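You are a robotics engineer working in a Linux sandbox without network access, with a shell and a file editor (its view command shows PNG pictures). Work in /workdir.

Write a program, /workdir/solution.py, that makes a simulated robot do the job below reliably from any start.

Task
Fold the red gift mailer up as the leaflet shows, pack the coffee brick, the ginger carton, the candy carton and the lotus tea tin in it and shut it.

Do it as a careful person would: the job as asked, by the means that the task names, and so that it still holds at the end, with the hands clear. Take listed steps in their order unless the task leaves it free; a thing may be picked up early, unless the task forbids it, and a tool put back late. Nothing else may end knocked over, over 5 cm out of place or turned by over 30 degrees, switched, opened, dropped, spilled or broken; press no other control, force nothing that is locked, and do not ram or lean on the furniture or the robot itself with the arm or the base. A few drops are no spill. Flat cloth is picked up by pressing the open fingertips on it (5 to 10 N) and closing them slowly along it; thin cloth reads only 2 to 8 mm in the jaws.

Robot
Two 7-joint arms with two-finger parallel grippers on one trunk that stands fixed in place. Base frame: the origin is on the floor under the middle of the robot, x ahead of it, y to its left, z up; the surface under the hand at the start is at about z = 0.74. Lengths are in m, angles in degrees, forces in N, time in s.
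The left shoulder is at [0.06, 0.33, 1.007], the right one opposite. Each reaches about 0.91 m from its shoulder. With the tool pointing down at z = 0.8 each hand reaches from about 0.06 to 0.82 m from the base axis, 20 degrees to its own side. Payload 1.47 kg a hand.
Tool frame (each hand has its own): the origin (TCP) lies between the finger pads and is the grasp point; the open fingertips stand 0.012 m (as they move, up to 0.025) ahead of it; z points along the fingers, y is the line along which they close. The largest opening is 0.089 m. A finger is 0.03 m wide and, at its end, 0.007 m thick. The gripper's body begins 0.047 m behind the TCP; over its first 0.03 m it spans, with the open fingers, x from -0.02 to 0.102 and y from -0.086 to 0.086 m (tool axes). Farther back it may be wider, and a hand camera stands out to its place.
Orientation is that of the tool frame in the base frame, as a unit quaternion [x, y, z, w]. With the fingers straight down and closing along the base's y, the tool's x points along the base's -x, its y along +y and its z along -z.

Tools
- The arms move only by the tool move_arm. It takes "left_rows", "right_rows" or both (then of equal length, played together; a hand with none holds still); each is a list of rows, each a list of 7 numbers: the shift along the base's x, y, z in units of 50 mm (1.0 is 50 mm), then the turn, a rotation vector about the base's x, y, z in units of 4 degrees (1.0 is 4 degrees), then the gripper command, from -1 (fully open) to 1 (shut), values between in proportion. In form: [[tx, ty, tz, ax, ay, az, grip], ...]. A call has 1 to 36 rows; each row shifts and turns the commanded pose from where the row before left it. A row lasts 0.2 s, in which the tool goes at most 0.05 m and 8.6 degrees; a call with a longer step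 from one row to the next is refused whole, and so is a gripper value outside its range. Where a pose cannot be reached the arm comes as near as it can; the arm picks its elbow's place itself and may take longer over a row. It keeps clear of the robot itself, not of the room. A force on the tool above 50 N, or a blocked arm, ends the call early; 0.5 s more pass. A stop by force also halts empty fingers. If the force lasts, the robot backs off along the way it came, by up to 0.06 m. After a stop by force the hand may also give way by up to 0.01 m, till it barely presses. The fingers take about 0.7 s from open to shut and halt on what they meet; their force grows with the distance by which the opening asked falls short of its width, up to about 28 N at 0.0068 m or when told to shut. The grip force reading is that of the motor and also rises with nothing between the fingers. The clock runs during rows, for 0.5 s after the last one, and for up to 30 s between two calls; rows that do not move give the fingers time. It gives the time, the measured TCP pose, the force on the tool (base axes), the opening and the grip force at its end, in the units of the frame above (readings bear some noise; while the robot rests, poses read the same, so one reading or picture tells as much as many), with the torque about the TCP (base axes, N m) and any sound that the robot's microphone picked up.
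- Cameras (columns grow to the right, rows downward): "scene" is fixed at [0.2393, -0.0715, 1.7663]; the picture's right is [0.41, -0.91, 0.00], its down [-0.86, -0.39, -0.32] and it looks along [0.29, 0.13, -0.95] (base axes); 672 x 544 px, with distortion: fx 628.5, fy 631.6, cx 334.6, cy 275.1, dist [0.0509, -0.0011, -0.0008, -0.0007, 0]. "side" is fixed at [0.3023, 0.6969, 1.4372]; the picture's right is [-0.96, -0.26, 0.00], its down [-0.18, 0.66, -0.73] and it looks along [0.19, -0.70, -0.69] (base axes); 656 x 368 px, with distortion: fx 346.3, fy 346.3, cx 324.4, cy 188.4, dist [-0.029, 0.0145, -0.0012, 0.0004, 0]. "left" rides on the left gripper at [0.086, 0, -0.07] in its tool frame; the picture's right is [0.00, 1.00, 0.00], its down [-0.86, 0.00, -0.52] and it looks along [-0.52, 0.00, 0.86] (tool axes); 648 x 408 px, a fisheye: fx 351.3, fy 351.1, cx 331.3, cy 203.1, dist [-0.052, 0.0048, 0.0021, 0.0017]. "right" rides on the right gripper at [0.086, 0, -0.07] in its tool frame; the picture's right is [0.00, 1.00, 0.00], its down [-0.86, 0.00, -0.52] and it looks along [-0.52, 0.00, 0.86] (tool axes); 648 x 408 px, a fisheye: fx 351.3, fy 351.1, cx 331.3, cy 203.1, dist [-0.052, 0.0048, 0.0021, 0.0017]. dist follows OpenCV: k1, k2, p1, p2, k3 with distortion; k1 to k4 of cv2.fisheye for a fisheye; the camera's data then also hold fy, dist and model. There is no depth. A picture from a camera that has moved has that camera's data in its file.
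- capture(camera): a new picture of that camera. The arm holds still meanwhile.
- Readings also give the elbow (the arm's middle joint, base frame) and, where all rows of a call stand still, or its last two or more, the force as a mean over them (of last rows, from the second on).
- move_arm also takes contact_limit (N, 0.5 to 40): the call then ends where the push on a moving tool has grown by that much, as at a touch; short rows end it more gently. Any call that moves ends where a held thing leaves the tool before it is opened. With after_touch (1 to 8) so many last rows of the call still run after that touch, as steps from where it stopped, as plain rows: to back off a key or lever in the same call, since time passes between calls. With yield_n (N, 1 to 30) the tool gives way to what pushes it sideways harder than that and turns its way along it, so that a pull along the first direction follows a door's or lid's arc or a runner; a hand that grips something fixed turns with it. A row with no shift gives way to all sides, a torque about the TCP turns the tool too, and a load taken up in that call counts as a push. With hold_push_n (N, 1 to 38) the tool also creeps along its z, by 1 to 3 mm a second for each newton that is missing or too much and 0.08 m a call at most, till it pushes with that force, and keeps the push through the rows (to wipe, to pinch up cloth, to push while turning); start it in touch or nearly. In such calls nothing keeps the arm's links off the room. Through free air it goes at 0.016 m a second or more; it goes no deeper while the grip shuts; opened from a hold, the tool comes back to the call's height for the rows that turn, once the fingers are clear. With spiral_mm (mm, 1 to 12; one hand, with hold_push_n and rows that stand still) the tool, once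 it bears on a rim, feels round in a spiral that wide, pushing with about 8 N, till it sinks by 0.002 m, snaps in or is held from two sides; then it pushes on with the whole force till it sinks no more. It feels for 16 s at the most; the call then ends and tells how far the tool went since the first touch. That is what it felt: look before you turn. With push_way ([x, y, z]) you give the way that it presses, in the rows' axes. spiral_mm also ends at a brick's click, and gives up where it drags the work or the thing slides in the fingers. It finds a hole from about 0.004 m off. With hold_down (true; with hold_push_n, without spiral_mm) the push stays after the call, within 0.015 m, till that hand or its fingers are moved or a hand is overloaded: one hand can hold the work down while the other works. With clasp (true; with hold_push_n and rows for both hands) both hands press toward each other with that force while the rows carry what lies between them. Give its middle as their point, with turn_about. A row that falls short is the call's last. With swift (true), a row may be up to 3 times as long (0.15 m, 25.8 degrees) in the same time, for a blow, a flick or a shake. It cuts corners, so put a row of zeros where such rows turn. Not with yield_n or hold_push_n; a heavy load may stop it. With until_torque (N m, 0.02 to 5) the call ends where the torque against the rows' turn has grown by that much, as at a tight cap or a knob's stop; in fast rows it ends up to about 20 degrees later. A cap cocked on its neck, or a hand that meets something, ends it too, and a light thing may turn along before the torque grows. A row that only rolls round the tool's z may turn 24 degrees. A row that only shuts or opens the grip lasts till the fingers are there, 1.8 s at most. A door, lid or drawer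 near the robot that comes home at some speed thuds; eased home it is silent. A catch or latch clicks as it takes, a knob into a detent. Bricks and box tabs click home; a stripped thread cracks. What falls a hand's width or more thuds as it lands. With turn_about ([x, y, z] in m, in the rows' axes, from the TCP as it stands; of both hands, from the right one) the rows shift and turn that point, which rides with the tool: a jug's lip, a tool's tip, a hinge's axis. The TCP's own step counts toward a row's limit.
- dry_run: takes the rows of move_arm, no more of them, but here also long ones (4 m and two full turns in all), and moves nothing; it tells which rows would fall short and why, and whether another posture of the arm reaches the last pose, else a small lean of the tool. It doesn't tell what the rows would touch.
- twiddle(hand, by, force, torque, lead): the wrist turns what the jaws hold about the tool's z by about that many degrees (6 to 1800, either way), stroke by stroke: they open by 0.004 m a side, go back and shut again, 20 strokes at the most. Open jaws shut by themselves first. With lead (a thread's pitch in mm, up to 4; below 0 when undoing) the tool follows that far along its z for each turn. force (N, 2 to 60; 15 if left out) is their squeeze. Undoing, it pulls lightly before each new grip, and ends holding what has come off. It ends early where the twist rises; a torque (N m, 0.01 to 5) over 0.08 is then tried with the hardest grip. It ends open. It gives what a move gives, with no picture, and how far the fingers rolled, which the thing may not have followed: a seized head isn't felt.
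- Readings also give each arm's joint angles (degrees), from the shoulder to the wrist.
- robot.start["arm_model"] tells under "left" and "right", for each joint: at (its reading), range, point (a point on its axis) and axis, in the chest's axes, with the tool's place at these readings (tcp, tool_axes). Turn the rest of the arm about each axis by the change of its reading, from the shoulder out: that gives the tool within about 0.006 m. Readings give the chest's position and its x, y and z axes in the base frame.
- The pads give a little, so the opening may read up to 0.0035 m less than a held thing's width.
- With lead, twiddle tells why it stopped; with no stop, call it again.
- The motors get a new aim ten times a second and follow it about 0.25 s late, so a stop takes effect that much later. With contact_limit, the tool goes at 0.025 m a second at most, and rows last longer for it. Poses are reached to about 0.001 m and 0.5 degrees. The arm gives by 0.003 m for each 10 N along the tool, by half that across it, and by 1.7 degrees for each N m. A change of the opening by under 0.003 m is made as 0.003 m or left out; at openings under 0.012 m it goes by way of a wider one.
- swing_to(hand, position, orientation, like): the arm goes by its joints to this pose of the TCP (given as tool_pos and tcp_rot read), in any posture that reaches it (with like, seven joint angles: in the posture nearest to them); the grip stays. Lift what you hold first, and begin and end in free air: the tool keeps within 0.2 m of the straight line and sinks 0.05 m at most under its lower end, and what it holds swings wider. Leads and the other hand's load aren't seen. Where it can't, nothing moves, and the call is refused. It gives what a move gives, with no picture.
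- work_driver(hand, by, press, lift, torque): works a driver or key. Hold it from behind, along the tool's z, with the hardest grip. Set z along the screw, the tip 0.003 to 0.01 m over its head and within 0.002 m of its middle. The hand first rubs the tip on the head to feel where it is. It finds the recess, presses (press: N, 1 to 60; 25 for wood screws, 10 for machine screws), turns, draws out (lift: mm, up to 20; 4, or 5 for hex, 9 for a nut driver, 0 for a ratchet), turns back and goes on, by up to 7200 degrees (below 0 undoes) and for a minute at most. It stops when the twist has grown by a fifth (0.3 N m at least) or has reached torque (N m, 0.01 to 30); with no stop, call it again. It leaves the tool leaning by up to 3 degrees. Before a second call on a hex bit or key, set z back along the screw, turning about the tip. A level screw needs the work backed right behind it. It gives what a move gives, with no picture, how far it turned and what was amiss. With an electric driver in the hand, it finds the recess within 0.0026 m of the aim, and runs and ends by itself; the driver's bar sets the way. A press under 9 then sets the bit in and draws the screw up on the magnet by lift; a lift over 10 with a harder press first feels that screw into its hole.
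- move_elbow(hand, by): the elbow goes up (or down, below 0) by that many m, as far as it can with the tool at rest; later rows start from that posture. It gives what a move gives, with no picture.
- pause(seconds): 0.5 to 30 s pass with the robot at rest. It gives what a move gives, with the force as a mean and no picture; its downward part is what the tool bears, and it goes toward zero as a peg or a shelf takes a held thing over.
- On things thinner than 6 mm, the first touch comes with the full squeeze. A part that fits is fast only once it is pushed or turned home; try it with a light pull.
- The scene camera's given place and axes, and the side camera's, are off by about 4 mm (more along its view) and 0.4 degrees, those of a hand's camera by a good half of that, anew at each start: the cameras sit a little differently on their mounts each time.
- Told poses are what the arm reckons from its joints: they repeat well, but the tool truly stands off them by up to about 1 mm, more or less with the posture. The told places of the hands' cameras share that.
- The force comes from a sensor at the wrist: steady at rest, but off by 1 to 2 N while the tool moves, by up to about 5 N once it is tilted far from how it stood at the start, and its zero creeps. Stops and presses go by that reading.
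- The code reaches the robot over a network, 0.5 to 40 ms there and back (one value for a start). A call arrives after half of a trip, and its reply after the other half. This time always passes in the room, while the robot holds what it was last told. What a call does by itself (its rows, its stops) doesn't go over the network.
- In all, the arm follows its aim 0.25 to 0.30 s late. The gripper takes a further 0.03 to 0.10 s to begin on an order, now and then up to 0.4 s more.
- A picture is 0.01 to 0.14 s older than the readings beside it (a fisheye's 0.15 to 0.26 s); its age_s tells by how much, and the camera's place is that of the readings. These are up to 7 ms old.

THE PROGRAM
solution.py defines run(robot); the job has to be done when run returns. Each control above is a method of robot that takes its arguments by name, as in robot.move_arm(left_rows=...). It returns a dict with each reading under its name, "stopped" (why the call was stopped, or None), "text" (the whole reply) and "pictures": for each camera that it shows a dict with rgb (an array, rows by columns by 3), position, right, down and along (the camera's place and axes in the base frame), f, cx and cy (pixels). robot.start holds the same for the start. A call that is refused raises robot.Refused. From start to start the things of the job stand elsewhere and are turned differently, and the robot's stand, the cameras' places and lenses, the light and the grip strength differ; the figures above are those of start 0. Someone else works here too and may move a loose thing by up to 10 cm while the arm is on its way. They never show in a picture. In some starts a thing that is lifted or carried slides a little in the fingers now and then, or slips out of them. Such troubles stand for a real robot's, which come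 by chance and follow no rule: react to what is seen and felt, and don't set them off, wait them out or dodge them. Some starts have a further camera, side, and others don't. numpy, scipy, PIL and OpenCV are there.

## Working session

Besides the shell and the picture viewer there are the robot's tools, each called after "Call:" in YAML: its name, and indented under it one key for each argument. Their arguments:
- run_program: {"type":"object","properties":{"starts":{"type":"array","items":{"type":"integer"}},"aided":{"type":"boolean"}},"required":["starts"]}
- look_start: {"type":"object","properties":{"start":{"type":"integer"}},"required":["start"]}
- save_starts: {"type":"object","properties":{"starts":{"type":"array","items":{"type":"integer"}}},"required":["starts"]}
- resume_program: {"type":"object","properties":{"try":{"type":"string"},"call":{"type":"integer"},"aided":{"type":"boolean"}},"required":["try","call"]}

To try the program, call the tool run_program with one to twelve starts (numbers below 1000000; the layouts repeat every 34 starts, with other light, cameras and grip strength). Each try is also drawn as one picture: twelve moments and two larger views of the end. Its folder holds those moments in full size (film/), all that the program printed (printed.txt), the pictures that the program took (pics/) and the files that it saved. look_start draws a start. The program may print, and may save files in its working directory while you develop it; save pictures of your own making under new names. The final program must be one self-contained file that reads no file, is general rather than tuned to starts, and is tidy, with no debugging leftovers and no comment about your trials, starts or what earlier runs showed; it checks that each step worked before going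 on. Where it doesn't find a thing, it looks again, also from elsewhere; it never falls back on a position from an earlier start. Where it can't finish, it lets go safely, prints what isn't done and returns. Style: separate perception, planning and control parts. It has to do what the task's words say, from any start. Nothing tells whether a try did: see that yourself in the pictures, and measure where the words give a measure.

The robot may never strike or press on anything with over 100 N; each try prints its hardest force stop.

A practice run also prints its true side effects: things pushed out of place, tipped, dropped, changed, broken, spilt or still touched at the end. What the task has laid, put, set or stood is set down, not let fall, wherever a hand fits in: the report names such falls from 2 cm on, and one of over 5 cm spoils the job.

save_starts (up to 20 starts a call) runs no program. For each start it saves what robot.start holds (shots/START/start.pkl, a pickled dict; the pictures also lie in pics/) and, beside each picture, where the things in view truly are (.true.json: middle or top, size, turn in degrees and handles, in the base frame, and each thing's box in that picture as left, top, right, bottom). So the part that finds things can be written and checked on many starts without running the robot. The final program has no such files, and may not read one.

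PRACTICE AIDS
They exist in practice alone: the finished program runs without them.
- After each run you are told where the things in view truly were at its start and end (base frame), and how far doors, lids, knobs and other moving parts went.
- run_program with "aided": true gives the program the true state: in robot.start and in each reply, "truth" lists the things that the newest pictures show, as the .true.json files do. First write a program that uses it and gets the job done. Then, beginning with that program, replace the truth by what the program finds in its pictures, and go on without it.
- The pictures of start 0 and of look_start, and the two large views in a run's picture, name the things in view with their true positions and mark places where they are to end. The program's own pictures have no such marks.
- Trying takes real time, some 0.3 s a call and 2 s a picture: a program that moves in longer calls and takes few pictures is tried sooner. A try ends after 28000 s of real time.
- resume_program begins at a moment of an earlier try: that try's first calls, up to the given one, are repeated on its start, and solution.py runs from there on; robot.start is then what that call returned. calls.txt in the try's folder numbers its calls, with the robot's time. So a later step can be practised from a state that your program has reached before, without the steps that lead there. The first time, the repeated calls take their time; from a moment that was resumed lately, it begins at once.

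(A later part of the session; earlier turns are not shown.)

Call:
run_program:
  starts: [52,54,57,58,60,61,62,63,66,46,49,50]
  aided: true

```text
start 52: the program ran to its end; ended at 596 s after 488 calls; force stops 0; side effects: none; picture: runs/061_start52/film.png
truly, at the start (base frame, m): red gift mailer middle [0.518, 0.004, 0.741], turned -96.0 degrees; coffee brick middle [0.502, 0.304, 0.753], turned 57.0 degrees; red gift mailer inside top [0.522, 0.004, 0.743], turned -96.0 degrees; ginger carton middle [0.661, 0.244, 0.752], turned 19.0 degrees; candy carton middle [0.721, -0.416, 0.751], turned 135.0 degrees; lotus tea tin middle [0.627, -0.209, 0.753], turned 125.0 degrees; red gift mailer right inner wall middle [0.498, -0.193, 0.741], turned to 0.0 degrees (shut 90.0, open 0.0); red gift mailer right wall top middle [0.501, -0.161, 0.741], turned to 0.0 degrees (shut 90.0, open 0.0); red gift mailer right outer wall middle [0.504, -0.128, 0.741], turned to -0.0 degrees (shut 90.0, open 0.0); red gift mailer right back ear middle [0.593, -0.131, 0.741], turned to 0.0 degrees (shut 90.0, open 0.0); red gift mailer right front ear middle [0.417, -0.113, 0.741], turned to -0.0 degrees (shut 90.0, open 0.0); red gift mailer left front ear middle [0.443, 0.14, 0.741], turned to -0.0 degrees (shut 90.0, open 0.0); red gift mailer right lid wing middle [0.685, -0.127, 0.741], turned to 0.0 degrees (shut 90.0, open 0.0); red gift mailer left inner wall middle [0.538, 0.202, 0.741], turned to 0.0 degrees (shut 90.0, open 0.0); red gift mailer left wall top middle [0.535, 0.169, 0.741], turned to 0.0 degrees (shut 90.0, open 0.0); red gift mailer left outer wall middle [0.532, 0.137, 0.741], turned to -0.0 degrees (shut 90.0, open 0.0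)
truly, at the end (base frame, m): red gift mailer right wall top middle [0.536, -0.101, 0.8], turned to 92.4 degrees (shut 90.0, open 0.0); red gift mailer left wall top middle [0.537, 0.099, 0.8], turned to 92.9 degrees (shut 90.0, open 0.0); red gift mailer right outer wall middle [0.536, -0.104, 0.771], turned to 89.5 degrees (shut 90.0, open 0.0); red gift mailer left outer wall middle [0.537, 0.103, 0.771], turned to 89.5 degrees (shut 90.0, open 0.0); red gift mailer right inner wall middle [0.536, -0.097, 0.771], turned to 87.0 degrees (shut 90.0, open 0.0); red gift mailer right lid wing middle [0.535, -0.093, 0.777], turned to 88.9 degrees (shut 90.0, open 0.0); red gift mailer left inner wall middle [0.537, 0.096, 0.771], turned to 86.4 degrees (shut 90.0, open 0.0); red gift mailer left lid wing middle [0.537, 0.092, 0.777], turned to 88.9 degrees (shut 90.0, open 0.0); red gift mailer front wall middle [0.475, 0.0, 0.771], turned to 89.1 degrees (shut 90.0, open 0.0); red gift mailer tuck flap middle [0.478, 0.0, 0.771], turned to 89.2 degrees (shut 90.0, open 0.0); red gift mailer lid middle [0.537, -0.001, 0.799], turned to 90.4 degrees (shut 90.0, open 0.0); red gift mailer back wall middle [0.596, -0.001, 0.771], turned to 91.3 degrees (shut 90.0, open 0.0)
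truly, parts that move: red gift mailer right inner wall turns from 90 (shut) to 0 (open) degrees: 0 at the start, 0 to 110.1 on the way, 87 at the end; red gift mailer right wall top turns from 90 (shut) to 0 (open) degrees: 0 at the start, 0 to 98.4 on the way, 92.4 at the end; red gift mailer right outer wall turns from 90 (shut) to 0 (open) degrees: -0 at the start, -0 to 90.5 on the way, 89.5 at the end; red gift mailer right back ear turns from 90 (shut) to 0 (open) degrees: 0 at the start, -6.9 to 153.9 on the way, 89.5 at the end; red gift mailer right front ear turns from 90 (shut) to 0 (open) degrees: -0 at the start, -29 to 155.9 on the way, 89.5 at the end; red gift mailer left front ear turns from 90 (shut) to 0 (open) degrees: -0 at the start, -6.3 to 156.6 on the way, 89.5 at the end; red gift mailer right lid wing turns from 90 (shut) to 0 (open) degrees: 0 at the start, 0 to 92.1 on the way, 88.9 at the end; red gift mailer left inner wall turns from 90 (shut) to 0 (open) degrees: 0 at the start, 0 to 110.3 on the way, 86.4 at the end

start 54: the program ran to its end; ended at 582 s after 481 calls; force stops 0; side effects: none; picture: runs/061_start54/film.png
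truly, at the start (base frame, m): red gift mailer middle [0.536, 0.018, 0.741], turned -114.0 degrees; coffee brick middle [0.492, 0.373, 0.753], turned -122.0 degrees; red gift mailer inside top [0.54, 0.016, 0.743], turned -114.0 degrees; ginger carton middle [0.718, 0.335, 0.752], turned 178.0 degrees; candy carton middle [0.541, -0.317, 0.751], turned -49.0 degrees; lotus tea tin middle [0.709, -0.232, 0.753], turned 146.0 degrees; red gift mailer right wall top middle [0.469, -0.134, 0.741], turned to 0.0 degrees (shut 90.0, open 0.0); red gift mailer right outer wall middle [0.482, -0.104, 0.741], turned to -0.0 degrees (shut 90.0, open 0.0); red gift mailer right inner wall middle [0.456, -0.163, 0.741], turned to 0.0 degrees (shut 90.0, open 0.0); red gift mailer left front ear middle [0.507, 0.17, 0.741], turned to -0.0 degrees (shut 90.0, open 0.0); red gift mailer right front ear middle [0.404, -0.062, 0.741], turned to -0.0 degrees (shut 90.0, open 0.0); red gift mailer front wall middle [0.454, 0.054, 0.741], turned to 0.0 degrees (shut 90.0, open 0.0); red gift mailer right back ear middle [0.566, -0.134, 0.741], turned to 0.0 degrees (shut 90.0, open 0.0); red gift mailer left outer wall middle [0.59, 0.139, 0.741], turned to -0.0 degrees (shut 90.0, open 0.0); red gift mailer left wall top middle [0.604, 0.169, 0.741], turned to 0.0 degrees (shut 90.0, open 0.0); red gift mailer left inner wall middle [0.617, 0.199, 0.741], turned to 0.0 degrees (shut 90.0, open 0.0)
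truly, at the end (base frame, m): red gift mailer right front ear middle [0.5, -0.101, 0.771], turned to 89.5 degrees (shut 90.0, open 0.0); red gift mailer left front ear middle [0.501, 0.099, 0.771], turned to 89.5 degrees (shut 90.0, open 0.0); red gift mailer right wall top middle [0.535, -0.101, 0.8], turned to 92.2 degrees (shut 90.0, open 0.0); red gift mailer left wall top middle [0.535, 0.1, 0.801], turned to 75.2 degrees (shut 90.0, open 0.0); red gift mailer right outer wall middle [0.535, -0.104, 0.771], turned to 89.5 degrees (shut 90.0, open 0.0); red gift mailer left outer wall middle [0.535, 0.103, 0.771], turned to 89.2 degrees (shut 90.0, open 0.0); red gift mailer right inner wall middle [0.535, -0.097, 0.771], turned to 87.1 degrees (shut 90.0, open 0.0); red gift mailer left inner wall middle [0.535, 0.092, 0.774], turned to 95.6 degrees (shut 90.0, open 0.0); red gift mailer front wall middle [0.474, -0.001, 0.771], turned to 87.8 degrees (shut 90.0, open 0.0); red gift mailer tuck flap middle [0.477, -0.001, 0.77], turned to 88.6 degrees (shut 90.0, open 0.0); red gift mailer lid middle [0.536, -0.001, 0.798], turned to 91.0 degrees (shut 90.0, open 0.0); red gift mailer back wall middle [0.595, -0.001, 0.771], turned to 91.3 degrees (shut 90.0, open 0.0)
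truly, parts that move: red gift mailer right wall top turns from 90 (shut) to 0 (open) degrees: 0 at the start, 0 to 96.5 on the way, 92.2 at the end; red gift mailer right outer wall turns from 90 (shut) to 0 (open) degrees: -0 at the start, -0 to 90.5 on the way, 89.5 at the end; red gift mailer right inner wall turns from 90 (shut) to 0 (open) degrees: 0 at the start, 0 to 109.6 on the way, 87.1 at the end; red gift mailer left front ear turns from 90 (shut) to 0 (open) degrees: -0 at the start, -7 to 156.7 on the way, 89.5 at the end; red gift mailer right front ear turns from 90 (shut) to 0 (open) degrees: -0 at the start, -29.8 to 156.5 on the way, 89.5 at the end; red gift mailer front wall turns from 90 (shut) to 0 (open) degrees: 0 at the start, 0 to 139.6 on the way, 87.8 at the end; red gift mailer right back ear turns from 90 (shut) to 0 (open) degrees: 0 at the start, -6.4 to 149.8 on the way, 89.5 at the end; red gift mailer left outer wall turns from 90 (shut) to 0 (open) degrees: -0 at the start, -0.2 to 90.4 on the way, 89.2 at the end

start 57: the program ran to its end; ended at 588 s after 485 calls; force stops 0; side effects: none; picture: runs/061_start57/film.png
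truly, at the start (base frame, m): red gift mailer middle [0.466, -0.122, 0.741], turned -82.0 degrees; coffee brick middle [0.506, 0.212, 0.753], turned 101.0 degrees; red gift mailer inside top [0.47, -0.122, 0.743], turned -82.0 degrees; ginger carton middle [0.431, 0.325, 0.752], turned 177.0 degrees; candy carton middle [0.388, -0.421, 0.751], turned 174.0 degrees; lotus tea tin middle [0.63, -0.454, 0.753], turned -176.0 degrees; red gift mailer left inner wall middle [0.439, 0.074, 0.741], turned to 0.0 degrees (shut 90.0, open 0.0); red gift mailer left wall top middle [0.443, 0.042, 0.741], turned to 0.0 degrees (shut 90.0, open 0.0); red gift mailer left outer wall middle [0.448, 0.01, 0.741], turned to -0.0 degrees (shut 90.0, open 0.0); red gift mailer left back ear middle [0.537, 0.016, 0.741], turned to 0.0 degrees (shut 90.0, open 0.0); red gift mailer left front ear middle [0.361, -0.009, 0.741], turned to -0.0 degrees (shut 90.0, open 0.0); red gift mailer left lid wing middle [0.628, 0.015, 0.741], turned to 0.0 degrees (shut 90.0, open 0.0); red gift mailer right front ear middle [0.396, -0.26, 0.741], turned to -0.0 degrees (shut 90.0, open 0.0); red gift mailer right outer wall middle [0.484, -0.254, 0.741], turned to -0.0 degrees (shut 90.0, open 0.0); red gift mailer back wall middle [0.555, -0.11, 0.741], turned to -0.0 degrees (shut 90.0, open 0.0); red gift mailer front wall middle [0.377, -0.134, 0.741], turned to 0.0 degrees (shut 90.0, open 0.0)
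truly, at the end (base frame, m): red gift mailer right wall top middle [0.535, -0.1, 0.8], turned to 92.2 degrees (shut 90.0, open 0.0); red gift mailer left wall top middle [0.536, 0.1, 0.8], turned to 93.1 degrees (shut 90.0, open 0.0); red gift mailer right outer wall middle [0.535, -0.104, 0.771], turned to 89.5 degrees (shut 90.0, open 0.0); red gift mailer left outer wall middle [0.536, 0.103, 0.771], turned to 89.5 degrees (shut 90.0, open 0.0); red gift mailer right inner wall middle [0.535, -0.097, 0.771], turned to 87.1 degrees (shut 90.0, open 0.0); red gift mailer right lid wing middle [0.535, -0.093, 0.776], turned to 88.9 degrees (shut 90.0, open 0.0); red gift mailer left inner wall middle [0.536, 0.096, 0.771], turned to 86.3 degrees (shut 90.0, open 0.0); red gift mailer left lid wing middle [0.535, 0.092, 0.777], turned to 88.9 degrees (shut 90.0, open 0.0); red gift mailer front wall middle [0.474, 0.0, 0.771], turned to 89.1 degrees (shut 90.0, open 0.0); red gift mailer lid middle [0.536, 0.0, 0.798], turned to 90.8 degrees (shut 90.0, open 0.0); red gift mailer back wall middle [0.595, 0.0, 0.771], turned to 91.3 degrees (shut 90.0, open 0.0)
truly, parts that move: red gift mailer left inner wall turns from 90 (shut) to 0 (open) degrees: 0 at the start, 0 to 109.2 on the way, 86.3 at the end; red gift mailer left wall top turns from 90 (shut) to 0 (open) degrees: 0 at the start, 0 to 98.1 on the way, 93.1 at the end; red gift mailer left outer wall turns from 90 (shut) to 0 (open) degrees: -0 at the start, -0.4 to 90.4 on the way, 89.5 at the end; red gift mailer left back ear turns from 90 (shut) to 0 (open) degrees: 0 at the start, -0.9 to 152.6 on the way, 89.5 at the end; red gift mailer left front ear turns from 90 (shut) to 0 (open) degrees: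 -0 at the start, -6.4 to 156.9 on the way, 89.5 at the end; red gift mailer left lid wing turns from 90 (shut) to 0 (open) degrees: 0 at the start, -0.2 to 92.2 on the way, 88.9 at the end; red gift mailer right front ear turns from 90 (shut) to 0 (open) degrees: -0 at the start, -29 to 156.2 on the way, 89.5 at the end; red gift mailer right outer wall turns from 90 (shut) to 0 (open) degrees: -0 at the start, -0 to 90.5 on the way, 89.5 at the end

start 58: the program ran to its end; ended at 589 s after 486 calls; force stops 0; side effects: none; picture: runs/061_start58/film.png
truly, at the start (base frame, m): red gift mailer middle [0.451, 0.021, 0.741], turned -75.0 degrees; coffee brick middle [0.38, 0.369, 0.753], turned 24.0 degrees; red gift mailer inside top [0.455, 0.022, 0.743], turned -75.0 degrees; ginger carton middle [0.573, 0.325, 0.752], turned -27.0 degrees; candy carton middle [0.45, -0.324, 0.751], turned -6.0 degrees; lotus tea tin middle [0.648, -0.433, 0.753], turned -133.0 degrees; red gift mailer right inner wall middle [0.504, -0.17, 0.741], turned to 0.0 degrees (shut 90.0, open 0.0); red gift mailer right wall top middle [0.495, -0.139, 0.741], turned to 0.0 degrees (shut 90.0, open 0.0); red gift mailer right outer wall middle [0.486, -0.107, 0.741], turned to -0.0 degrees (shut 90.0, open 0.0); red gift mailer right front ear middle [0.399, -0.125, 0.741], turned to -0.0 degrees (shut 90.0, open 0.0); red gift mailer right back ear middle [0.57, -0.078, 0.741], turned to 0.0 degrees (shut 90.0, open 0.0); red gift mailer left inner wall middle [0.399, 0.212, 0.741], turned to 0.0 degrees (shut 90.0, open 0.0); red gift mailer left back ear middle [0.503, 0.167, 0.741], turned to 0.0 degrees (shut 90.0, open 0.0); red gift mailer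 left wall top middle [0.407, 0.181, 0.741], turned to 0.0 degrees (shut 90.0, open 0.0); red gift mailer left outer wall middle [0.416, 0.149, 0.741], turned to -0.0 degrees (shut 90.0, open 0.0); red gift mailer left lid wing middle [0.594, 0.178, 0.741], turned to 0.0 degrees (shut 90.0, open 0.0)
truly, at the end (base frame, m): red gift mailer right wall top middle [0.536, -0.1, 0.8], turned to 92.2 degrees (shut 90.0, open 0.0); red gift mailer left wall top middle [0.537, 0.1, 0.8], turned to 92.7 degrees (shut 90.0, open 0.0); red gift mailer right outer wall middle [0.536, -0.103, 0.771], turned to 89.5 degrees (shut 90.0, open 0.0); red gift mailer left outer wall middle [0.537, 0.104, 0.771], turned to 89.5 degrees (shut 90.0, open 0.0); red gift mailer right inner wall middle [0.536, -0.096, 0.771], turned to 87.1 degrees (shut 90.0, open 0.0); red gift mailer left inner wall middle [0.537, 0.097, 0.771], turned to 86.6 degrees (shut 90.0, open 0.0); red gift mailer right lid wing middle [0.536, -0.092, 0.776], turned to 88.9 degrees (shut 90.0, open 0.0); red gift mailer front wall middle [0.475, 0.001, 0.771], turned to 89.2 degrees (shut 90.0, open 0.0); red gift mailer tuck flap middle [0.478, 0.001, 0.77], turned to 88.5 degrees (shut 90.0, open 0.0); red gift mailer lid middle [0.537, 0.0, 0.798], turned to 91.1 degrees (shut 90.0, open 0.0); red gift mailer back wall middle [0.596, 0.0, 0.771], turned to 91.2 degrees (shut 90.0, open 0.0); leaflet middle [0.856, 0.064, 0.873], turned -82.0 degrees
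truly, parts that move: red gift mailer right inner wall turns from 90 (shut) to 0 (open) degrees: 0 at the start, 0 to 110.1 on the way, 87.1 at the end; red gift mailer right wall top turns from 90 (shut) to 0 (open) degrees: 0 at the start, 0 to 98.2 on the way, 92.2 at the end; red gift mailer right outer wall turns from 90 (shut) to 0 (open) degrees: -0 at the start, -0 to 90.5 on the way, 89.5 at the end; red gift mailer right front ear turns from 90 (shut) to 0 (open) degrees: -0 at the start, -28.2 to 157.2 on the way, 89.5 at the end; red gift mailer right back ear turns from 90 (shut) to 0 (open) degrees: 0 at the start, -6.8 to 152.1 on the way, 89.5 at the end; red gift mailer left inner wall turns from 90 (shut) to 0 (open) degrees: 0 at the start, 0 to 109.8 on the way, 86.6 at the end; red gift mailer left back ear turns from 90 (shut) to 0 (open) degrees: 0 at the start, -0.9 to 154.5 on the way, 89.5 at the end; red gift mailer left wall top turns from 90 (shut) to 0 (open) degrees: 0 at the start, 0 to 98.1 on the way, 92.7 at the end

start 60: the program ran to its end; ended at 607 s after 504 calls; force stops 0; side effects: none; picture: runs/061_start60/film.png
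truly, at the start (base frame, m): red gift mailer middle [0.474, -0.003, 0.741], turned -99.0 degrees; coffee brick middle [0.633, 0.233, 0.753], turned 140.0 degrees; red gift mailer inside top [0.478, -0.004, 0.743], turned -99.0 degrees; ginger carton middle [0.449, 0.36, 0.752], turned -1.0 degrees; candy carton middle [0.482, -0.33, 0.751], turned 157.0 degrees; lotus tea tin middle [0.461, -0.424, 0.753], turned 109.0 degrees; red gift mailer left front ear middle [0.407, 0.136, 0.741], turned to -0.0 degrees (shut 90.0, open 0.0); red gift mailer left wall top middle [0.5, 0.16, 0.741], turned to 0.0 degrees (shut 90.0, open 0.0); red gift mailer left outer wall middle [0.495, 0.128, 0.741], turned to -0.0 degrees (shut 90.0, open 0.0); red gift mailer left inner wall middle [0.506, 0.192, 0.741], turned to 0.0 degrees (shut 90.0, open 0.0); red gift mailer left back ear middle [0.582, 0.107, 0.741], turned to 0.0 degrees (shut 90.0, open 0.0); red gift mailer front wall middle [0.385, 0.011, 0.741], turned to 0.0 degrees (shut 90.0, open 0.0); red gift mailer right inner wall middle [0.442, -0.199, 0.741], turned to 0.0 degrees (shut 90.0, open 0.0); red gift mailer right wall top middle [0.447, -0.167, 0.741], turned to 0.0 degrees (shut 90.0, open 0.0); red gift mailer right outer wall middle [0.453, -0.135, 0.741], turned to -0.0 degrees (shut 90.0, open 0.0); red gift mailer right front ear middle [0.366, -0.114, 0.741], turned to -0.0 degrees (shut 90.0, open 0.0)
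truly, at the end (base frame, m): coffee brick middle [0.502, 0.036, 0.756], turned 90.0 degrees; ginger carton middle [0.565, -0.038, 0.755], turned 90.0 degrees; lotus tea tin middle [0.564, 0.048, 0.756], turned 169.0 degrees; red gift mailer right wall top middle [0.536, -0.1, 0.8], turned to 92.4 degrees (shut 90.0, open 0.0); red gift mailer left wall top middle [0.536, 0.1, 0.8], turned to 92.8 degrees (shut 90.0, open 0.0); red gift mailer right outer wall middle [0.536, -0.103, 0.771], turned to 89.5 degrees (shut 90.0, open 0.0); red gift mailer right lid wing middle [0.532, -0.092, 0.79], turned to 88.6 degrees (shut 90.0, open 0.0); red gift mailer left outer wall middle [0.536, 0.104, 0.771], turned to 89.5 degrees (shut 90.0, open 0.0); red gift mailer left lid wing middle [0.532, 0.093, 0.79], turned to 88.6 degrees (shut 90.0, open 0.0); red gift mailer left inner wall middle [0.536, 0.097, 0.771], turned to 86.5 degrees (shut 90.0, open 0.0); red gift mailer tuck flap middle [0.479, 0.0, 0.796], turned to 99.1 degrees (shut 90.0, open 0.0); red gift mailer front wall middle [0.475, 0.0, 0.771], turned to 89.5 degrees (shut 90.0, open 0.0); red gift mailer lid middle [0.537, 0.0, 0.811], turned to 78.2 degrees (shut 90.0, open 0.0)
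truly, parts that move: red gift mailer left front ear turns from 90 (shut) to 0 (open) degrees: -0 at the start, -6.7 to 156.3 on the way, 89.5 at the end; red gift mailer left wall top turns from 90 (shut) to 0 (open) degrees: 0 at the start, 0 to 98.2 on the way, 92.8 at the end; red gift mailer left outer wall turns from 90 (shut) to 0 (open) degrees: -0 at the start, -0.1 to 90.5 on the way, 89.5 at the end; red gift mailer left inner wall turns from 90 (shut) to 0 (open) degrees: 0 at the start, 0 to 107.4 on the way, 86.5 at the end; red gift mailer left back ear turns from 90 (shut) to 0 (open) degrees: 0 at the start, -1.1 to 153.8 on the way, 89.5 at the end; red gift mailer front wall turns from 90 (shut) to 0 (open) degrees: 0 at the start, 0 to 139.5 on the way, 89.5 at the end; red gift mailer right inner wall turns from 90 (shut) to 0 (open) degrees: 0 at the start, 0 to 109.7 on the way, 86.9 at the end; red gift mailer right wall top turns from 90 (shut) to 0 (open) degrees: 0 at the start, 0 to 98.2 on the way, 92.4 at the end

start 61: the program ran to its end; ended at 579 s after 484 calls; force stops 0; side effects: none; picture: runs/061_start61/film.png
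truly, at the start (base frame, m): red gift mailer middle [0.532, -0.109, 0.741], turned -69.0 degrees; coffee brick middle [0.603, 0.157, 0.753], turned -71.0 degrees; red gift mailer inside top [0.536, -0.107, 0.743], turned -69.0 degrees; ginger carton middle [0.557, 0.268, 0.752], turned 12.0 degrees; candy carton middle [0.729, -0.528, 0.751], turned 137.0 degrees; lotus tea tin middle [0.559, -0.421, 0.753], turned 124.0 degrees; red gift mailer right front ear middle [0.495, -0.259, 0.741], turned to -0.0 degrees (shut 90.0, open 0.0); red gift mailer right inner wall middle [0.604, -0.293, 0.741], turned to 0.0 degrees (shut 90.0, open 0.0); red gift mailer right wall top middle [0.592, -0.263, 0.741], turned to 0.0 degrees (shut 90.0, open 0.0); red gift mailer right outer wall middle [0.58, -0.233, 0.741], turned to -0.0 degrees (shut 90.0, open 0.0); red gift mailer left inner wall middle [0.461, 0.076, 0.741], turned to 0.0 degrees (shut 90.0, open 0.0); red gift mailer front wall middle [0.449, -0.141, 0.741], turned to 0.0 degrees (shut 90.0, open 0.0); red gift mailer left wall top middle [0.473, 0.046, 0.741], turned to 0.0 degrees (shut 90.0, open 0.0); red gift mailer left front ear middle [0.404, -0.022, 0.741], turned to -0.0 degrees (shut 90.0, open 0.0); red gift mailer left outer wall middle [0.485, 0.016, 0.741], turned to -0.0 degrees (shut 90.0, open 0.0); red gift mailer right back ear middle [0.661, -0.195, 0.741], turned to 0.0 degrees (shut 90.0, open 0.0)
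truly, at the end (base frame, m): ginger carton middle [0.562, -0.038, 0.755], turned 90.0 degrees; lotus tea tin middle [0.564, 0.049, 0.756], turned -175.0 degrees; red gift mailer right wall top middle [0.535, -0.1, 0.8], turned to 92.4 degrees (shut 90.0, open 0.0); red gift mailer left wall top middle [0.536, 0.1, 0.8], turned to 91.4 degrees (shut 90.0, open 0.0); red gift mailer right outer wall middle [0.535, -0.104, 0.771], turned to 89.5 degrees (shut 90.0, open 0.0); red gift mailer right lid wing middle [0.531, -0.093, 0.79], turned to 88.6 degrees (shut 90.0, open 0.0); red gift mailer left outer wall middle [0.536, 0.103, 0.771], turned to 89.5 degrees (shut 90.0, open 0.0); red gift mailer left lid wing middle [0.532, 0.092, 0.79], turned to 88.6 degrees (shut 90.0, open 0.0); red gift mailer tuck flap middle [0.478, 0.0, 0.796], turned to 99.0 degrees (shut 90.0, open 0.0); red gift mailer front wall middle [0.475, 0.0, 0.771], turned to 89.4 degrees (shut 90.0, open 0.0); red gift mailer lid middle [0.537, 0.0, 0.811], turned to 78.3 degrees (shut 90.0, open 0.0); red gift mailer back wall middle [0.595, 0.0, 0.771], turned to 91.2 degrees (shut 90.0, open 0.0)
truly, parts that move: red gift mailer right front ear turns from 90 (shut) to 0 (open) degrees: -0 at the start, -29.9 to 156.4 on the way, 89.5 at the end; red gift mailer right inner wall turns from 90 (shut) to 0 (open) degrees: 0 at the start, 0 to 109.8 on the way, 86.9 at the end; red gift mailer right wall top turns from 90 (shut) to 0 (open) degrees: 0 at the start, 0 to 98 on the way, 92.4 at the end; red gift mailer right outer wall turns from 90 (shut) to 0 (open) degrees: -0 at the start, -0 to 90.5 on the way, 89.5 at the end; red gift mailer left inner wall turns from 90 (shut) to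 0 (open) degrees: 0 at the start, 0 to 109.6 on the way, 87.9 at the end; red gift mailer front wall turns from 90 (shut) to 0 (open) degrees: 0 at the start, 0 to 138.9 on the way, 89.4 at the end; red gift mailer left wall top turns from 90 (shut) to 0 (open) degrees: 0 at the start, 0 to 98.2 on the way, 91.4 at the end; red gift mailer left front ear turns from 90 (shut) to 0 (open) degrees: -0 at the start, -6.3 to 158.4 on the way, 89.5 at the end

start 62: the program ran to its end; ended at 523 s after 407 calls; force stops 0; side effects: none; picture: runs/061_start62/film.png
truly, at the start (base frame, m): red gift mailer middle [0.552, 0.091, 0.741], turned -86.0 degrees; coffee brick middle [0.502, 0.396, 0.753], turned 123.0 degrees; red gift mailer inside top [0.556, 0.091, 0.743], turned -86.0 degrees; ginger carton middle [0.7, 0.356, 0.752], turned 31.0 degrees; candy carton middle [0.494, -0.384, 0.751], turned 148.0 degrees; lotus tea tin middle [0.726, -0.164, 0.753], turned -67.0 degrees; red gift mailer right front ear middle [0.473, -0.042, 0.741], turned to -0.0 degrees (shut 90.0, open 0.0); red gift mailer right wall top middle [0.565, -0.074, 0.741], turned to 0.0 degrees (shut 90.0, open 0.0); red gift mailer right inner wall middle [0.567, -0.107, 0.741], turned to 0.0 degrees (shut 90.0, open 0.0); red gift mailer right outer wall middle [0.562, -0.042, 0.741], turned to -0.0 degrees (shut 90.0, open 0.0); red gift mailer left front ear middle [0.454, 0.21, 0.741], turned to -0.0 degrees (shut 90.0, open 0.0); red gift mailer front wall middle [0.462, 0.084, 0.741], turned to 0.0 degrees (shut 90.0, open 0.0); red gift mailer right back ear middle [0.65, -0.029, 0.741], turned to 0.0 degrees (shut 90.0, open 0.0); red gift mailer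 left wall top middle [0.539, 0.256, 0.741], turned to 0.0 degrees (shut 90.0, open 0.0); red gift mailer left outer wall middle [0.542, 0.224, 0.741], turned to -0.0 degrees (shut 90.0, open 0.0); red gift mailer left inner wall middle [0.537, 0.288, 0.741], turned to 0.0 degrees (shut 90.0, open 0.0)
truly, at the end (base frame, m): red gift mailer middle [0.489, 0.005, 0.741], turned -91.0 degrees; coffee brick middle [0.465, 0.041, 0.756], turned 89.0 degrees; red gift mailer inside top [0.493, 0.005, 0.743], turned -91.0 degrees; ginger carton middle [0.7, 0.356, 0.752], turned 31.0 degrees; candy carton middle [0.471, -0.04, 0.754], turned 89.0 degrees; lotus tea tin middle [0.647, -0.306, 0.753], turned 172.0 degrees; red gift mailer right lid wing middle [0.558, -0.109, 0.86], turned to 0.9 degrees (shut 90.0, open 0.0); red gift mailer right wall top middle [0.487, -0.095, 0.8], turned to 92.6 degrees (shut 90.0, open 0.0); red gift mailer right front ear middle [0.453, -0.095, 0.77], turned to 89.5 degrees (shut 90.0, open 0.0); red gift mailer right outer wall middle [0.487, -0.098, 0.771], turned to 89.5 degrees (shut 90.0, open 0.0); red gift mailer right inner wall middle [0.487, -0.091, 0.771], turned to 86.7 degrees (shut 90.0, open 0.0); red gift mailer right back ear middle [0.521, -0.095, 0.77], turned to 89.5 degrees (shut 90.0, open 0.0); red gift mailer left lid wing middle [0.561, 0.118, 0.86], turned to 0.1 degrees (shut 90.0, open 0.0); red gift mailer tuck flap middle [0.572, 0.004, 0.942], turned to -0.0 degrees (shut 90.0, open 0.0); red gift mailer lid middle [0.559, 0.004, 0.859], turned to -8.2 degrees (shut 90.0, open 0.0); red gift mailer front wall middle [0.428, 0.006, 0.771], turned to 89.2 degrees (shut 90.0, open 0.0)
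truly, parts that move: red gift mailer right front ear turns from 90 (shut) to 0 (open) degrees: -0 at the start, -29.1 to 156.1 on the way, 89.5 at the end; red gift mailer right wall top turns from 90 (shut) to 0 (open) degrees: 0 at the start, 0 to 98.2 on the way, 92.6 at the end; red gift mailer right inner wall turns from 90 (shut) to 0 (open) degrees: 0 at the start, 0 to 108.2 on the way, 86.7 at the end; red gift mailer right outer wall turns from 90 (shut) to 0 (open) degrees: -0 at the start, -0 to 90.5 on the way, 89.5 at the end; red gift mailer left front ear turns from 90 (shut) to 0 (open) degrees: -0 at the start, -6.7 to 156.5 on the way, 89.5 at the end; red gift mailer front wall turns from 90 (shut) to 0 (open) degrees: 0 at the start, -0.1 to 139.5 on the way, 89.2 at the end; red gift mailer right back ear turns from 90 (shut) to 0 (open) degrees: 0 at the start, -3.6 to 153.7 on the way, 89.5 at the end; red gift mailer left wall top turns from 90 (shut) to 0 (open) degrees: 0 at the start, 0 to 98.2 on the way, 92.9 at the end
TROUBLE the ginger carton could not be gripped

start 63: the program ran to its end; ended at 659 s after 535 calls; force stops 0; side effects: coffee brick was let fall 3 cm into its place; lotus tea tin was let fall 4 cm into its place; picture: runs/061_start63/film.png
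truly, at the start (base frame, m): red gift mailer middle [0.443, 0.064, 0.741], turned -89.0 degrees; coffee brick middle [0.425, 0.443, 0.753], turned -164.0 degrees; red gift mailer inside top [0.447, 0.064, 0.743], turned -89.0 degrees; ginger carton middle [0.574, 0.295, 0.752], turned -59.0 degrees; candy carton middle [0.548, -0.379, 0.751], turned -20.0 degrees; lotus tea tin middle [0.685, -0.245, 0.753], turned -127.0 degrees; red gift mailer left inner wall middle [0.44, 0.262, 0.741], turned to 0.0 degrees (shut 90.0, open 0.0); red gift mailer left back ear middle [0.53, 0.192, 0.741], turned to 0.0 degrees (shut 90.0, open 0.0); red gift mailer left wall top middle [0.44, 0.23, 0.741], turned to 0.0 degrees (shut 90.0, open 0.0); red gift mailer left lid wing middle [0.621, 0.18, 0.741], turned to 0.0 degrees (shut 90.0, open 0.0); red gift mailer left outer wall middle [0.441, 0.197, 0.741], turned to -0.0 degrees (shut 90.0, open 0.0); red gift mailer right lid wing middle [0.624, -0.047, 0.741], turned to 0.0 degrees (shut 90.0, open 0.0); red gift mailer right back ear middle [0.534, -0.062, 0.741], turned to 0.0 degrees (shut 90.0, open 0.0); red gift mailer right inner wall middle [0.446, -0.134, 0.741], turned to 0.0 degrees (shut 90.0, open 0.0); red gift mailer right wall top middle [0.445, -0.102, 0.741], turned to 0.0 degrees (shut 90.0, open 0.0); red gift mailer right outer wall middle [0.445, -0.069, 0.741], turned to -0.0 degrees (shut 90.0, open 0.0)
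truly, at the end (base frame, m): red gift mailer middle [0.419, -0.017, 0.741], turned -97.0 degrees; coffee brick middle [0.4, 0.019, 0.756], turned 81.0 degrees; red gift mailer inside top [0.422, -0.017, 0.743], turned -97.0 degrees; ginger carton middle [0.448, -0.06, 0.755], turned -96.0 degrees; candy carton middle [0.397, -0.062, 0.754], turned -95.0 degrees; lotus tea tin middle [0.457, 0.028, 0.756], turned 159.0 degrees; red gift mailer right lid wing middle [0.44, -0.126, 0.857], turned to 51.5 degrees (shut 90.0, open 0.0); red gift mailer left wall top middle [0.434, 0.121, 0.792], turned to 47.6 degrees (shut 90.0, open 0.0); red gift mailer right wall top middle [0.407, -0.117, 0.8], turned to 92.1 degrees (shut 90.0, open 0.0); red gift mailer right outer wall middle [0.407, -0.12, 0.771], turned to 89.5 degrees (shut 90.0, open 0.0); red gift mailer right inner wall middle [0.408, -0.113, 0.771], turned to 87.2 degrees (shut 90.0, open 0.0); red gift mailer left inner wall middle [0.431, 0.092, 0.8], turned to 70.9 degrees (shut 90.0, open 0.0); red gift mailer left outer wall middle [0.432, 0.104, 0.765], turned to 52.4 degrees (shut 90.0, open 0.0); red gift mailer left lid wing middle [0.466, 0.086, 0.858], turned to 43.8 degrees (shut 90.0, open 0.0); red gift mailer left front ear middle [0.397, 0.086, 0.77], turned to 89.7 degrees (shut 90.0, open 0.0); red gift mailer left back ear middle [0.463, 0.079, 0.769], turned to 88.0 degrees (shut 90.0, open 0.0)
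truly, parts that move: red gift mailer left inner wall turns from 90 (shut) to 0 (open) degrees: 0 at the start, 0 to 110.4 on the way, 70.9 at the end; red gift mailer left back ear turns from 90 (shut) to 0 (open) degrees: 0 at the start, -1 to 153.5 on the way, 88 at the end; red gift mailer left wall top turns from 90 (shut) to 0 (open) degrees: 0 at the start, 0 to 98.2 on the way, 47.6 at the end; red gift mailer left lid wing turns from 90 (shut) to 0 (open) degrees: 0 at the start, -0.5 to 94.4 on the way, 43.8 at the end; red gift mailer left outer wall turns from 90 (shut) to 0 (open) degrees: -0 at the start, -0.1 to 90 on the way, 52.4 at the end; red gift mailer right lid wing turns from 90 (shut) to 0 (open) degrees: 0 at the start, -0.1 to 92.3 on the way, 51.5 at the end; red gift mailer right back ear turns from 90 (shut) to 0 (open) degrees: 0 at the start, -4.8 to 153.3 on the way, 89.5 at the end; red gift mailer right inner wall turns from 90 (shut) to 0 (open) degrees: 0 at the start, 0 to 109 on the way, 87.2 at the end

start 66: the program ran to its end; ended at 592 s after 508 calls; force stops 0; side effects: none; picture: runs/061_start66/film.png
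truly, at the start (base frame, m): red gift mailer middle [0.539, -0.064, 0.741], turned -101.0 degrees; coffee brick middle [0.378, 0.238, 0.753], turned -88.0 degrees; red gift mailer inside top [0.543, -0.065, 0.743], turned -101.0 degrees; ginger carton middle [0.496, 0.24, 0.752], turned -21.0 degrees; candy carton middle [0.415, -0.36, 0.751], turned 119.0 degrees; lotus tea tin middle [0.661, -0.337, 0.753], turned 60.0 degrees; red gift mailer left front ear middle [0.477, 0.078, 0.741], turned to -0.0 degrees (shut 90.0, open 0.0); red gift mailer left inner wall middle [0.578, 0.131, 0.741], turned to 0.0 degrees (shut 90.0, open 0.0); red gift mailer left wall top middle [0.572, 0.099, 0.741], turned to 0.0 degrees (shut 90.0, open 0.0); red gift mailer left outer wall middle [0.565, 0.067, 0.741], turned to -0.0 degrees (shut 90.0, open 0.0); red gift mailer left back ear middle [0.651, 0.043, 0.741], turned to 0.0 degrees (shut 90.0, open 0.0); red gift mailer front wall middle [0.451, -0.046, 0.741], turned to 0.0 degrees (shut 90.0, open 0.0); red gift mailer right front ear middle [0.428, -0.171, 0.741], turned to -0.0 degrees (shut 90.0, open 0.0); red gift mailer right inner wall middle [0.501, -0.258, 0.741], turned to 0.0 degrees (shut 90.0, open 0.0); red gift mailer right wall top middle [0.507, -0.226, 0.741], turned to 0.0 degrees (shut 90.0, open 0.0); red gift mailer right outer wall middle [0.514, -0.194, 0.741], turned to -0.0 degrees (shut 90.0, open 0.0)
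truly, at the end (base frame, m): red gift mailer right wall top middle [0.535, -0.102, 0.8], turned to 91.8 degrees (shut 90.0, open 0.0); red gift mailer left wall top middle [0.535, 0.099, 0.8], turned to 92.8 degrees (shut 90.0, open 0.0); red gift mailer right outer wall middle [0.535, -0.105, 0.771], turned to 89.5 degrees (shut 90.0, open 0.0); red gift mailer left outer wall middle [0.535, 0.102, 0.771], turned to 89.5 degrees (shut 90.0, open 0.0); red gift mailer right inner wall middle [0.535, -0.098, 0.771], turned to 87.5 degrees (shut 90.0, open 0.0); red gift mailer right lid wing middle [0.535, -0.094, 0.776], turned to 88.9 degrees (shut 90.0, open 0.0); red gift mailer left inner wall middle [0.535, 0.095, 0.771], turned to 86.5 degrees (shut 90.0, open 0.0); red gift mailer front wall middle [0.474, -0.001, 0.771], turned to 89.2 degrees (shut 90.0, open 0.0); red gift mailer tuck flap middle [0.477, -0.001, 0.77], turned to 88.6 degrees (shut 90.0, open 0.0); red gift mailer lid middle [0.536, -0.001, 0.798], turned to 91.0 degrees (shut 90.0, open 0.0); red gift mailer back wall middle [0.595, -0.001, 0.771], turned to 91.2 degrees (shut 90.0, open 0.0)
truly, parts that move: red gift mailer left front ear turns from 90 (shut) to 0 (open) degrees: -0 at the start, -6.7 to 156.4 on the way, 89.5 at the end; red gift mailer left inner wall turns from 90 (shut) to 0 (open) degrees: 0 at the start, 0 to 109.3 on the way, 86.5 at the end; red gift mailer left wall top turns from 90 (shut) to 0 (open) degrees: 0 at the start, 0 to 98.3 on the way, 92.8 at the end; red gift mailer left outer wall turns from 90 (shut) to 0 (open) degrees: -0 at the start, -0 to 90.5 on the way, 89.5 at the end; red gift mailer left back ear turns from 90 (shut) to 0 (open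) degrees: 0 at the start, -1 to 153.3 on the way, 89.5 at the end; red gift mailer front wall turns from 90 (shut) to 0 (open) degrees: 0 at the start, 0 to 139.2 on the way, 89.2 at the end; red gift mailer right front ear turns from 90 (shut) to 0 (open) degrees: -0 at the start, -28.8 to 154.8 on the way, 89.5 at the end; red gift mailer right inner wall turns from 90 (shut) to 0 (open) degrees: 0 at the start, 0 to 109.8 on the way, 87.5 at the end

start 46: the program ran to its end; ended at 613 s after 510 calls; force stops 0; side effects: none; picture: runs/061_start46/film.png
truly, at the start (base frame, m): red gift mailer middle [0.46, -0.071, 0.741], turned -56.0 degrees; coffee brick middle [0.492, 0.305, 0.753], turned -157.0 degrees; red gift mailer inside top [0.463, -0.069, 0.743], turned -56.0 degrees; ginger carton middle [0.364, 0.209, 0.752], turned -158.0 degrees; candy carton middle [0.297, -0.385, 0.751], turned -113.0 degrees; lotus tea tin middle [0.499, -0.377, 0.753], turned 34.0 degrees; red gift mailer right inner wall middle [0.569, -0.236, 0.741], turned to 0.0 degrees (shut 90.0, open 0.0); red gift mailer right wall top middle [0.551, -0.209, 0.741], turned to 0.0 degrees (shut 90.0, open 0.0); red gift mailer right outer wall middle [0.533, -0.182, 0.741], turned to -0.0 degrees (shut 90.0, open 0.0); red gift mailer right front ear middle [0.456, -0.226, 0.741], turned to -0.0 degrees (shut 90.0, open 0.0); red gift mailer left back ear middle [0.463, 0.083, 0.741], turned to 0.0 degrees (shut 90.0, open 0.0); red gift mailer left lid wing middle [0.546, 0.123, 0.741], turned to 0.0 degrees (shut 90.0, open 0.0); red gift mailer right back ear middle [0.604, -0.128, 0.741], turned to 0.0 degrees (shut 90.0, open 0.0); red gift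 mailer left wall top middle [0.368, 0.067, 0.741], turned to 0.0 degrees (shut 90.0, open 0.0); red gift mailer left outer wall middle [0.386, 0.039, 0.741], turned to -0.0 degrees (shut 90.0, open 0.0); red gift mailer left inner wall middle [0.35, 0.094, 0.741], turned to 0.0 degrees (shut 90.0, open 0.0)
truly, at the end (base frame, m): red gift mailer middle [0.537, -0.001, 0.741], turned -90.0 degrees; ginger carton middle [0.567, -0.039, 0.755], turned -90.0 degrees; lotus tea tin middle [0.566, 0.047, 0.756], turned -26.0 degrees; red gift mailer right wall top middle [0.537, -0.101, 0.8], turned to 91.7 degrees (shut 90.0, open 0.0); red gift mailer left wall top middle [0.537, 0.099, 0.8], turned to 93.0 degrees (shut 90.0, open 0.0); red gift mailer right outer wall middle [0.537, -0.104, 0.771], turned to 89.5 degrees (shut 90.0, open 0.0); red gift mailer right lid wing middle [0.533, -0.093, 0.79], turned to 88.6 degrees (shut 90.0, open 0.0); red gift mailer left outer wall middle [0.537, 0.103, 0.771], turned to 89.5 degrees (shut 90.0, open 0.0); red gift mailer left lid wing middle [0.533, 0.092, 0.79], turned to 88.6 degrees (shut 90.0, open 0.0); red gift mailer left inner wall middle [0.537, 0.096, 0.771], turned to 86.3 degrees (shut 90.0, open 0.0); red gift mailer tuck flap middle [0.48, -0.001, 0.796], turned to 99.0 degrees (shut 90.0, open 0.0); red gift mailer front wall middle [0.476, -0.001, 0.771], turned to 89.5 degrees (shut 90.0, open 0.0); red gift mailer lid middle [0.538, -0.001, 0.811], turned to 78.3 degrees (shut 90.0, open 0.0); red gift mailer back wall middle [0.597, -0.001, 0.771], turned to 91.2 degrees (shut 90.0, open 0.0); leaflet middle [0.872, -0.201, 0.873], turned -78.0 degrees
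truly, parts that move: red gift mailer right inner wall turns from 90 (shut) to 0 (open) degrees: 0 at the start, 0 to 109.7 on the way, 87.6 at the end; red gift mailer right wall top turns from 90 (shut) to 0 (open) degrees: 0 at the start, 0 to 98 on the way, 91.7 at the end; red gift mailer right outer wall turns from 90 (shut) to 0 (open) degrees: -0 at the start, -0 to 90.5 on the way, 89.5 at the end; red gift mailer right front ear turns from 90 (shut) to 0 (open) degrees: -0 at the start, -29.7 to 156.1 on the way, 89.5 at the end; red gift mailer left back ear turns from 90 (shut) to 0 (open) degrees: 0 at the start, -1 to 154.6 on the way, 89.5 at the end; red gift mailer left lid wing turns from 90 (shut) to 0 (open) degrees: 0 at the start, 0 to 91.9 on the way, 88.6 at the end; red gift mailer right back ear turns from 90 (shut) to 0 (open) degrees: 0 at the start, -5.9 to 151 on the way, 89.5 at the end; red gift mailer left wall top turns from 90 (shut) to 0 (open) degrees: 0 at the start, 0 to 98.1 on the way, 93 at the end

start 49: the program ran to its end; ended at 626 s after 511 calls; force stops 0; side effects: none; picture: runs/061_start49/film.png
truly, at the start (base frame, m): red gift mailer middle [0.598, 0.066, 0.741], turned 34.0 degrees; coffee brick middle [0.364, 0.371, 0.753], turned 51.0 degrees; red gift mailer inside top [0.596, 0.07, 0.743], turned 34.0 degrees; ginger carton middle [0.727, 0.305, 0.752], turned -166.0 degrees; candy carton middle [0.521, -0.43, 0.751], turned 95.0 degrees; lotus tea tin middle [0.495, -0.255, 0.753], turned -162.0 degrees; red gift mailer left inner wall middle [0.435, -0.046, 0.741], turned to 0.0 degrees (shut 90.0, open 0.0); red gift mailer left wall top middle [0.461, -0.027, 0.741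], turned to 0.0 degrees (shut 90.0, open 0.0); red gift mailer left front ear middle [0.544, -0.078, 0.741], turned to -0.0 degrees (shut 90.0, open 0.0); red gift mailer left outer wall middle [0.488, -0.009, 0.741], turned to -0.0 degrees (shut 90.0, open 0.0); red gift mailer left back ear middle [0.443, 0.068, 0.741], turned to 0.0 degrees (shut 90.0, open 0.0); red gift mailer tuck flap middle [0.449, 0.284, 0.741], turned to -0.0 degrees (shut 90.0, open 0.0); red gift mailer left lid wing middle [0.403, 0.15, 0.741], turned to 0.0 degrees (shut 90.0, open 0.0); red gift mailer lid middle [0.497, 0.214, 0.741], turned to -0.0 degrees (shut 90.0, open 0.0); red gift mailer front wall middle [0.649, -0.008, 0.741], turned to 0.0 degrees (shut 90.0, open 0.0); red gift mailer back wall middle [0.547, 0.141, 0.741], turned to -0.0 degrees (shut 90.0, open 0.0)
truly, at the end (base frame, m): red gift mailer right wall top middle [0.538, -0.102, 0.8], turned to 92.2 degrees (shut 90.0, open 0.0); red gift mailer left wall top middle [0.539, 0.098, 0.8], turned to 93.0 degrees (shut 90.0, open 0.0); red gift mailer right outer wall middle [0.538, -0.105, 0.771], turned to 89.5 degrees (shut 90.0, open 0.0); red gift mailer left outer wall middle [0.539, 0.102, 0.771], turned to 89.5 degrees (shut 90.0, open 0.0); red gift mailer right inner wall middle [0.538, -0.098, 0.771], turned to 87.1 degrees (shut 90.0, open 0.0); red gift mailer right lid wing middle [0.538, -0.094, 0.777], turned to 88.9 degrees (shut 90.0, open 0.0); red gift mailer left inner wall middle [0.539, 0.095, 0.771], turned to 86.3 degrees (shut 90.0, open 0.0); red gift mailer left lid wing middle [0.538, 0.091, 0.777], turned to 88.9 degrees (shut 90.0, open 0.0); red gift mailer front wall middle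 [0.478, -0.002, 0.771], turned to 89.1 degrees (shut 90.0, open 0.0); red gift mailer tuck flap middle [0.481, -0.002, 0.77], turned to 88.8 degrees (shut 90.0, open 0.0); red gift mailer lid middle [0.539, -0.002, 0.798], turned to 90.8 degrees (shut 90.0, open 0.0); red gift mailer back wall middle [0.598, -0.002, 0.771], turned to 91.3 degrees (shut 90.0, open 0.0)
truly, parts that move: red gift mailer left inner wall turns from 90 (shut) to 0 (open) degrees: 0 at the start, 0 to 109 on the way, 86.3 at the end; red gift mailer left wall top turns from 90 (shut) to 0 (open) degrees: 0 at the start, 0 to 98.2 on the way, 93 at the end; red gift mailer left front ear turns from 90 (shut) to 0 (open) degrees: -0 at the start, -6.7 to 156.8 on the way, 89.5 at the end; red gift mailer left outer wall turns from 90 (shut) to 0 (open) degrees: -0 at the start, -0 to 90.5 on the way, 89.5 at the end; red gift mailer left back ear turns from 90 (shut) to 0 (open) degrees: 0 at the start, -1 to 153.2 on the way, 89.5 at the end; red gift mailer tuck flap turns from 90 (shut) to 0 (open) degrees: -0 at the start, -0.2 to 113.7 on the way, 88.8 at the end; red gift mailer left lid wing turns from 90 (shut) to 0 (open) degrees: 0 at the start, -0.4 to 93 on the way, 88.9 at the end; red gift mailer lid turns from 90 (shut) to 0 (open) degrees: -0 at the start, -27.6 to 90.8 on the way, 90.8 at the end

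start 50: the program ran to its end; ended at 619 s after 522 calls; force stops 0; side effects: none; picture: runs/061_start50/film.png
truly, at the start (base frame, m): red gift mailer middle [0.518, 0.045, 0.741], turned 1.0 degrees; coffee brick middle [0.369, 0.478, 0.753], turned -95.0 degrees; red gift mailer inside top [0.518, 0.049, 0.743], turned 1.0 degrees; ginger carton middle [0.731, 0.316, 0.752], turned -78.0 degrees; candy carton middle [0.612, -0.134, 0.751], turned -17.0 degrees; lotus tea tin middle [0.55, -0.296, 0.753], turned -163.0 degrees; red gift mailer left front ear middle [0.393, -0.046, 0.741], turned to -0.0 degrees (shut 90.0, open 0.0); red gift mailer front wall middle [0.52, -0.045, 0.741], turned to 0.0 degrees (shut 90.0, open 0.0); red gift mailer left outer wall middle [0.385, 0.042, 0.741], turned to -0.0 degrees (shut 90.0, open 0.0); red gift mailer left lid wing middle [0.4, 0.222, 0.741], turned to 0.0 degrees (shut 90.0, open 0.0); red gift mailer left wall top middle [0.352, 0.041, 0.741], turned to 0.0 degrees (shut 90.0, open 0.0); red gift mailer left back ear middle [0.389, 0.131, 0.741], turned to 0.0 degrees (shut 90.0, open 0.0); red gift mailer left inner wall middle [0.32, 0.041, 0.741], turned to 0.0 degrees (shut 90.0, open 0.0); red gift mailer lid middle [0.514, 0.224, 0.741], turned to -0.0 degrees (shut 90.0, open 0.0); red gift mailer right front ear middle [0.647, -0.041, 0.741], turned to -0.0 degrees (shut 90.0, open 0.0); red gift mailer tuck flap middle [0.512, 0.308, 0.741], turned to -0.0 degrees (shut 90.0, open 0.0)
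truly, at the end (base frame, m): red gift mailer right wall top middle [0.535, -0.102, 0.8], turned to 92.2 degrees (shut 90.0, open 0.0); red gift mailer left wall top middle [0.535, 0.099, 0.8], turned to 92.9 degrees (shut 90.0, open 0.0); red gift mailer right outer wall middle [0.535, -0.105, 0.771], turned to 89.5 degrees (shut 90.0, open 0.0); red gift mailer left outer wall middle [0.535, 0.102, 0.771], turned to 89.5 degrees (shut 90.0, open 0.0); red gift mailer right inner wall middle [0.535, -0.098, 0.771], turned to 87.1 degrees (shut 90.0, open 0.0); red gift mailer right lid wing middle [0.535, -0.094, 0.776], turned to 88.9 degrees (shut 90.0, open 0.0); red gift mailer left inner wall middle [0.535, 0.095, 0.771], turned to 86.4 degrees (shut 90.0, open 0.0); red gift mailer front wall middle [0.474, -0.001, 0.771], turned to 89.1 degrees (shut 90.0, open 0.0); red gift mailer tuck flap middle [0.477, -0.001, 0.77], turned to 88.6 degrees (shut 90.0, open 0.0); red gift mailer lid middle [0.535, -0.001, 0.798], turned to 91.0 degrees (shut 90.0, open 0.0); red gift mailer back wall middle [0.595, -0.001, 0.771], turned to 91.3 degrees (shut 90.0, open 0.0)
truly, parts that move: red gift mailer left front ear turns from 90 (shut) to 0 (open) degrees: -0 at the start, -6.6 to 158.4 on the way, 89.5 at the end; red gift mailer front wall turns from 90 (shut) to 0 (open) degrees: 0 at the start, 0 to 139.1 on the way, 89.1 at the end; red gift mailer left outer wall turns from 90 (shut) to 0 (open) degrees: -0 at the start, -0.1 to 90.5 on the way, 89.5 at the end; red gift mailer left lid wing turns from 90 (shut) to 0 (open) degrees: 0 at the start, -0.2 to 92.3 on the way, 88.9 at the end; red gift mailer left wall top turns from 90 (shut) to 0 (open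) degrees: 0 at the start, 0 to 98.4 on the way, 92.9 at the end; red gift mailer left back ear turns from 90 (shut) to 0 (open) degrees: 0 at the start, -1.1 to 152 on the way, 89.5 at the end; red gift mailer left inner wall turns from 90 (shut) to 0 (open) degrees: 0 at the start, 0 to 110.1 on the way, 86.4 at the end; red gift mailer lid turns from 90 (shut) to 0 (open) degrees: -0 at the start, -27.3 to 91 on the way, 91 at the end
```

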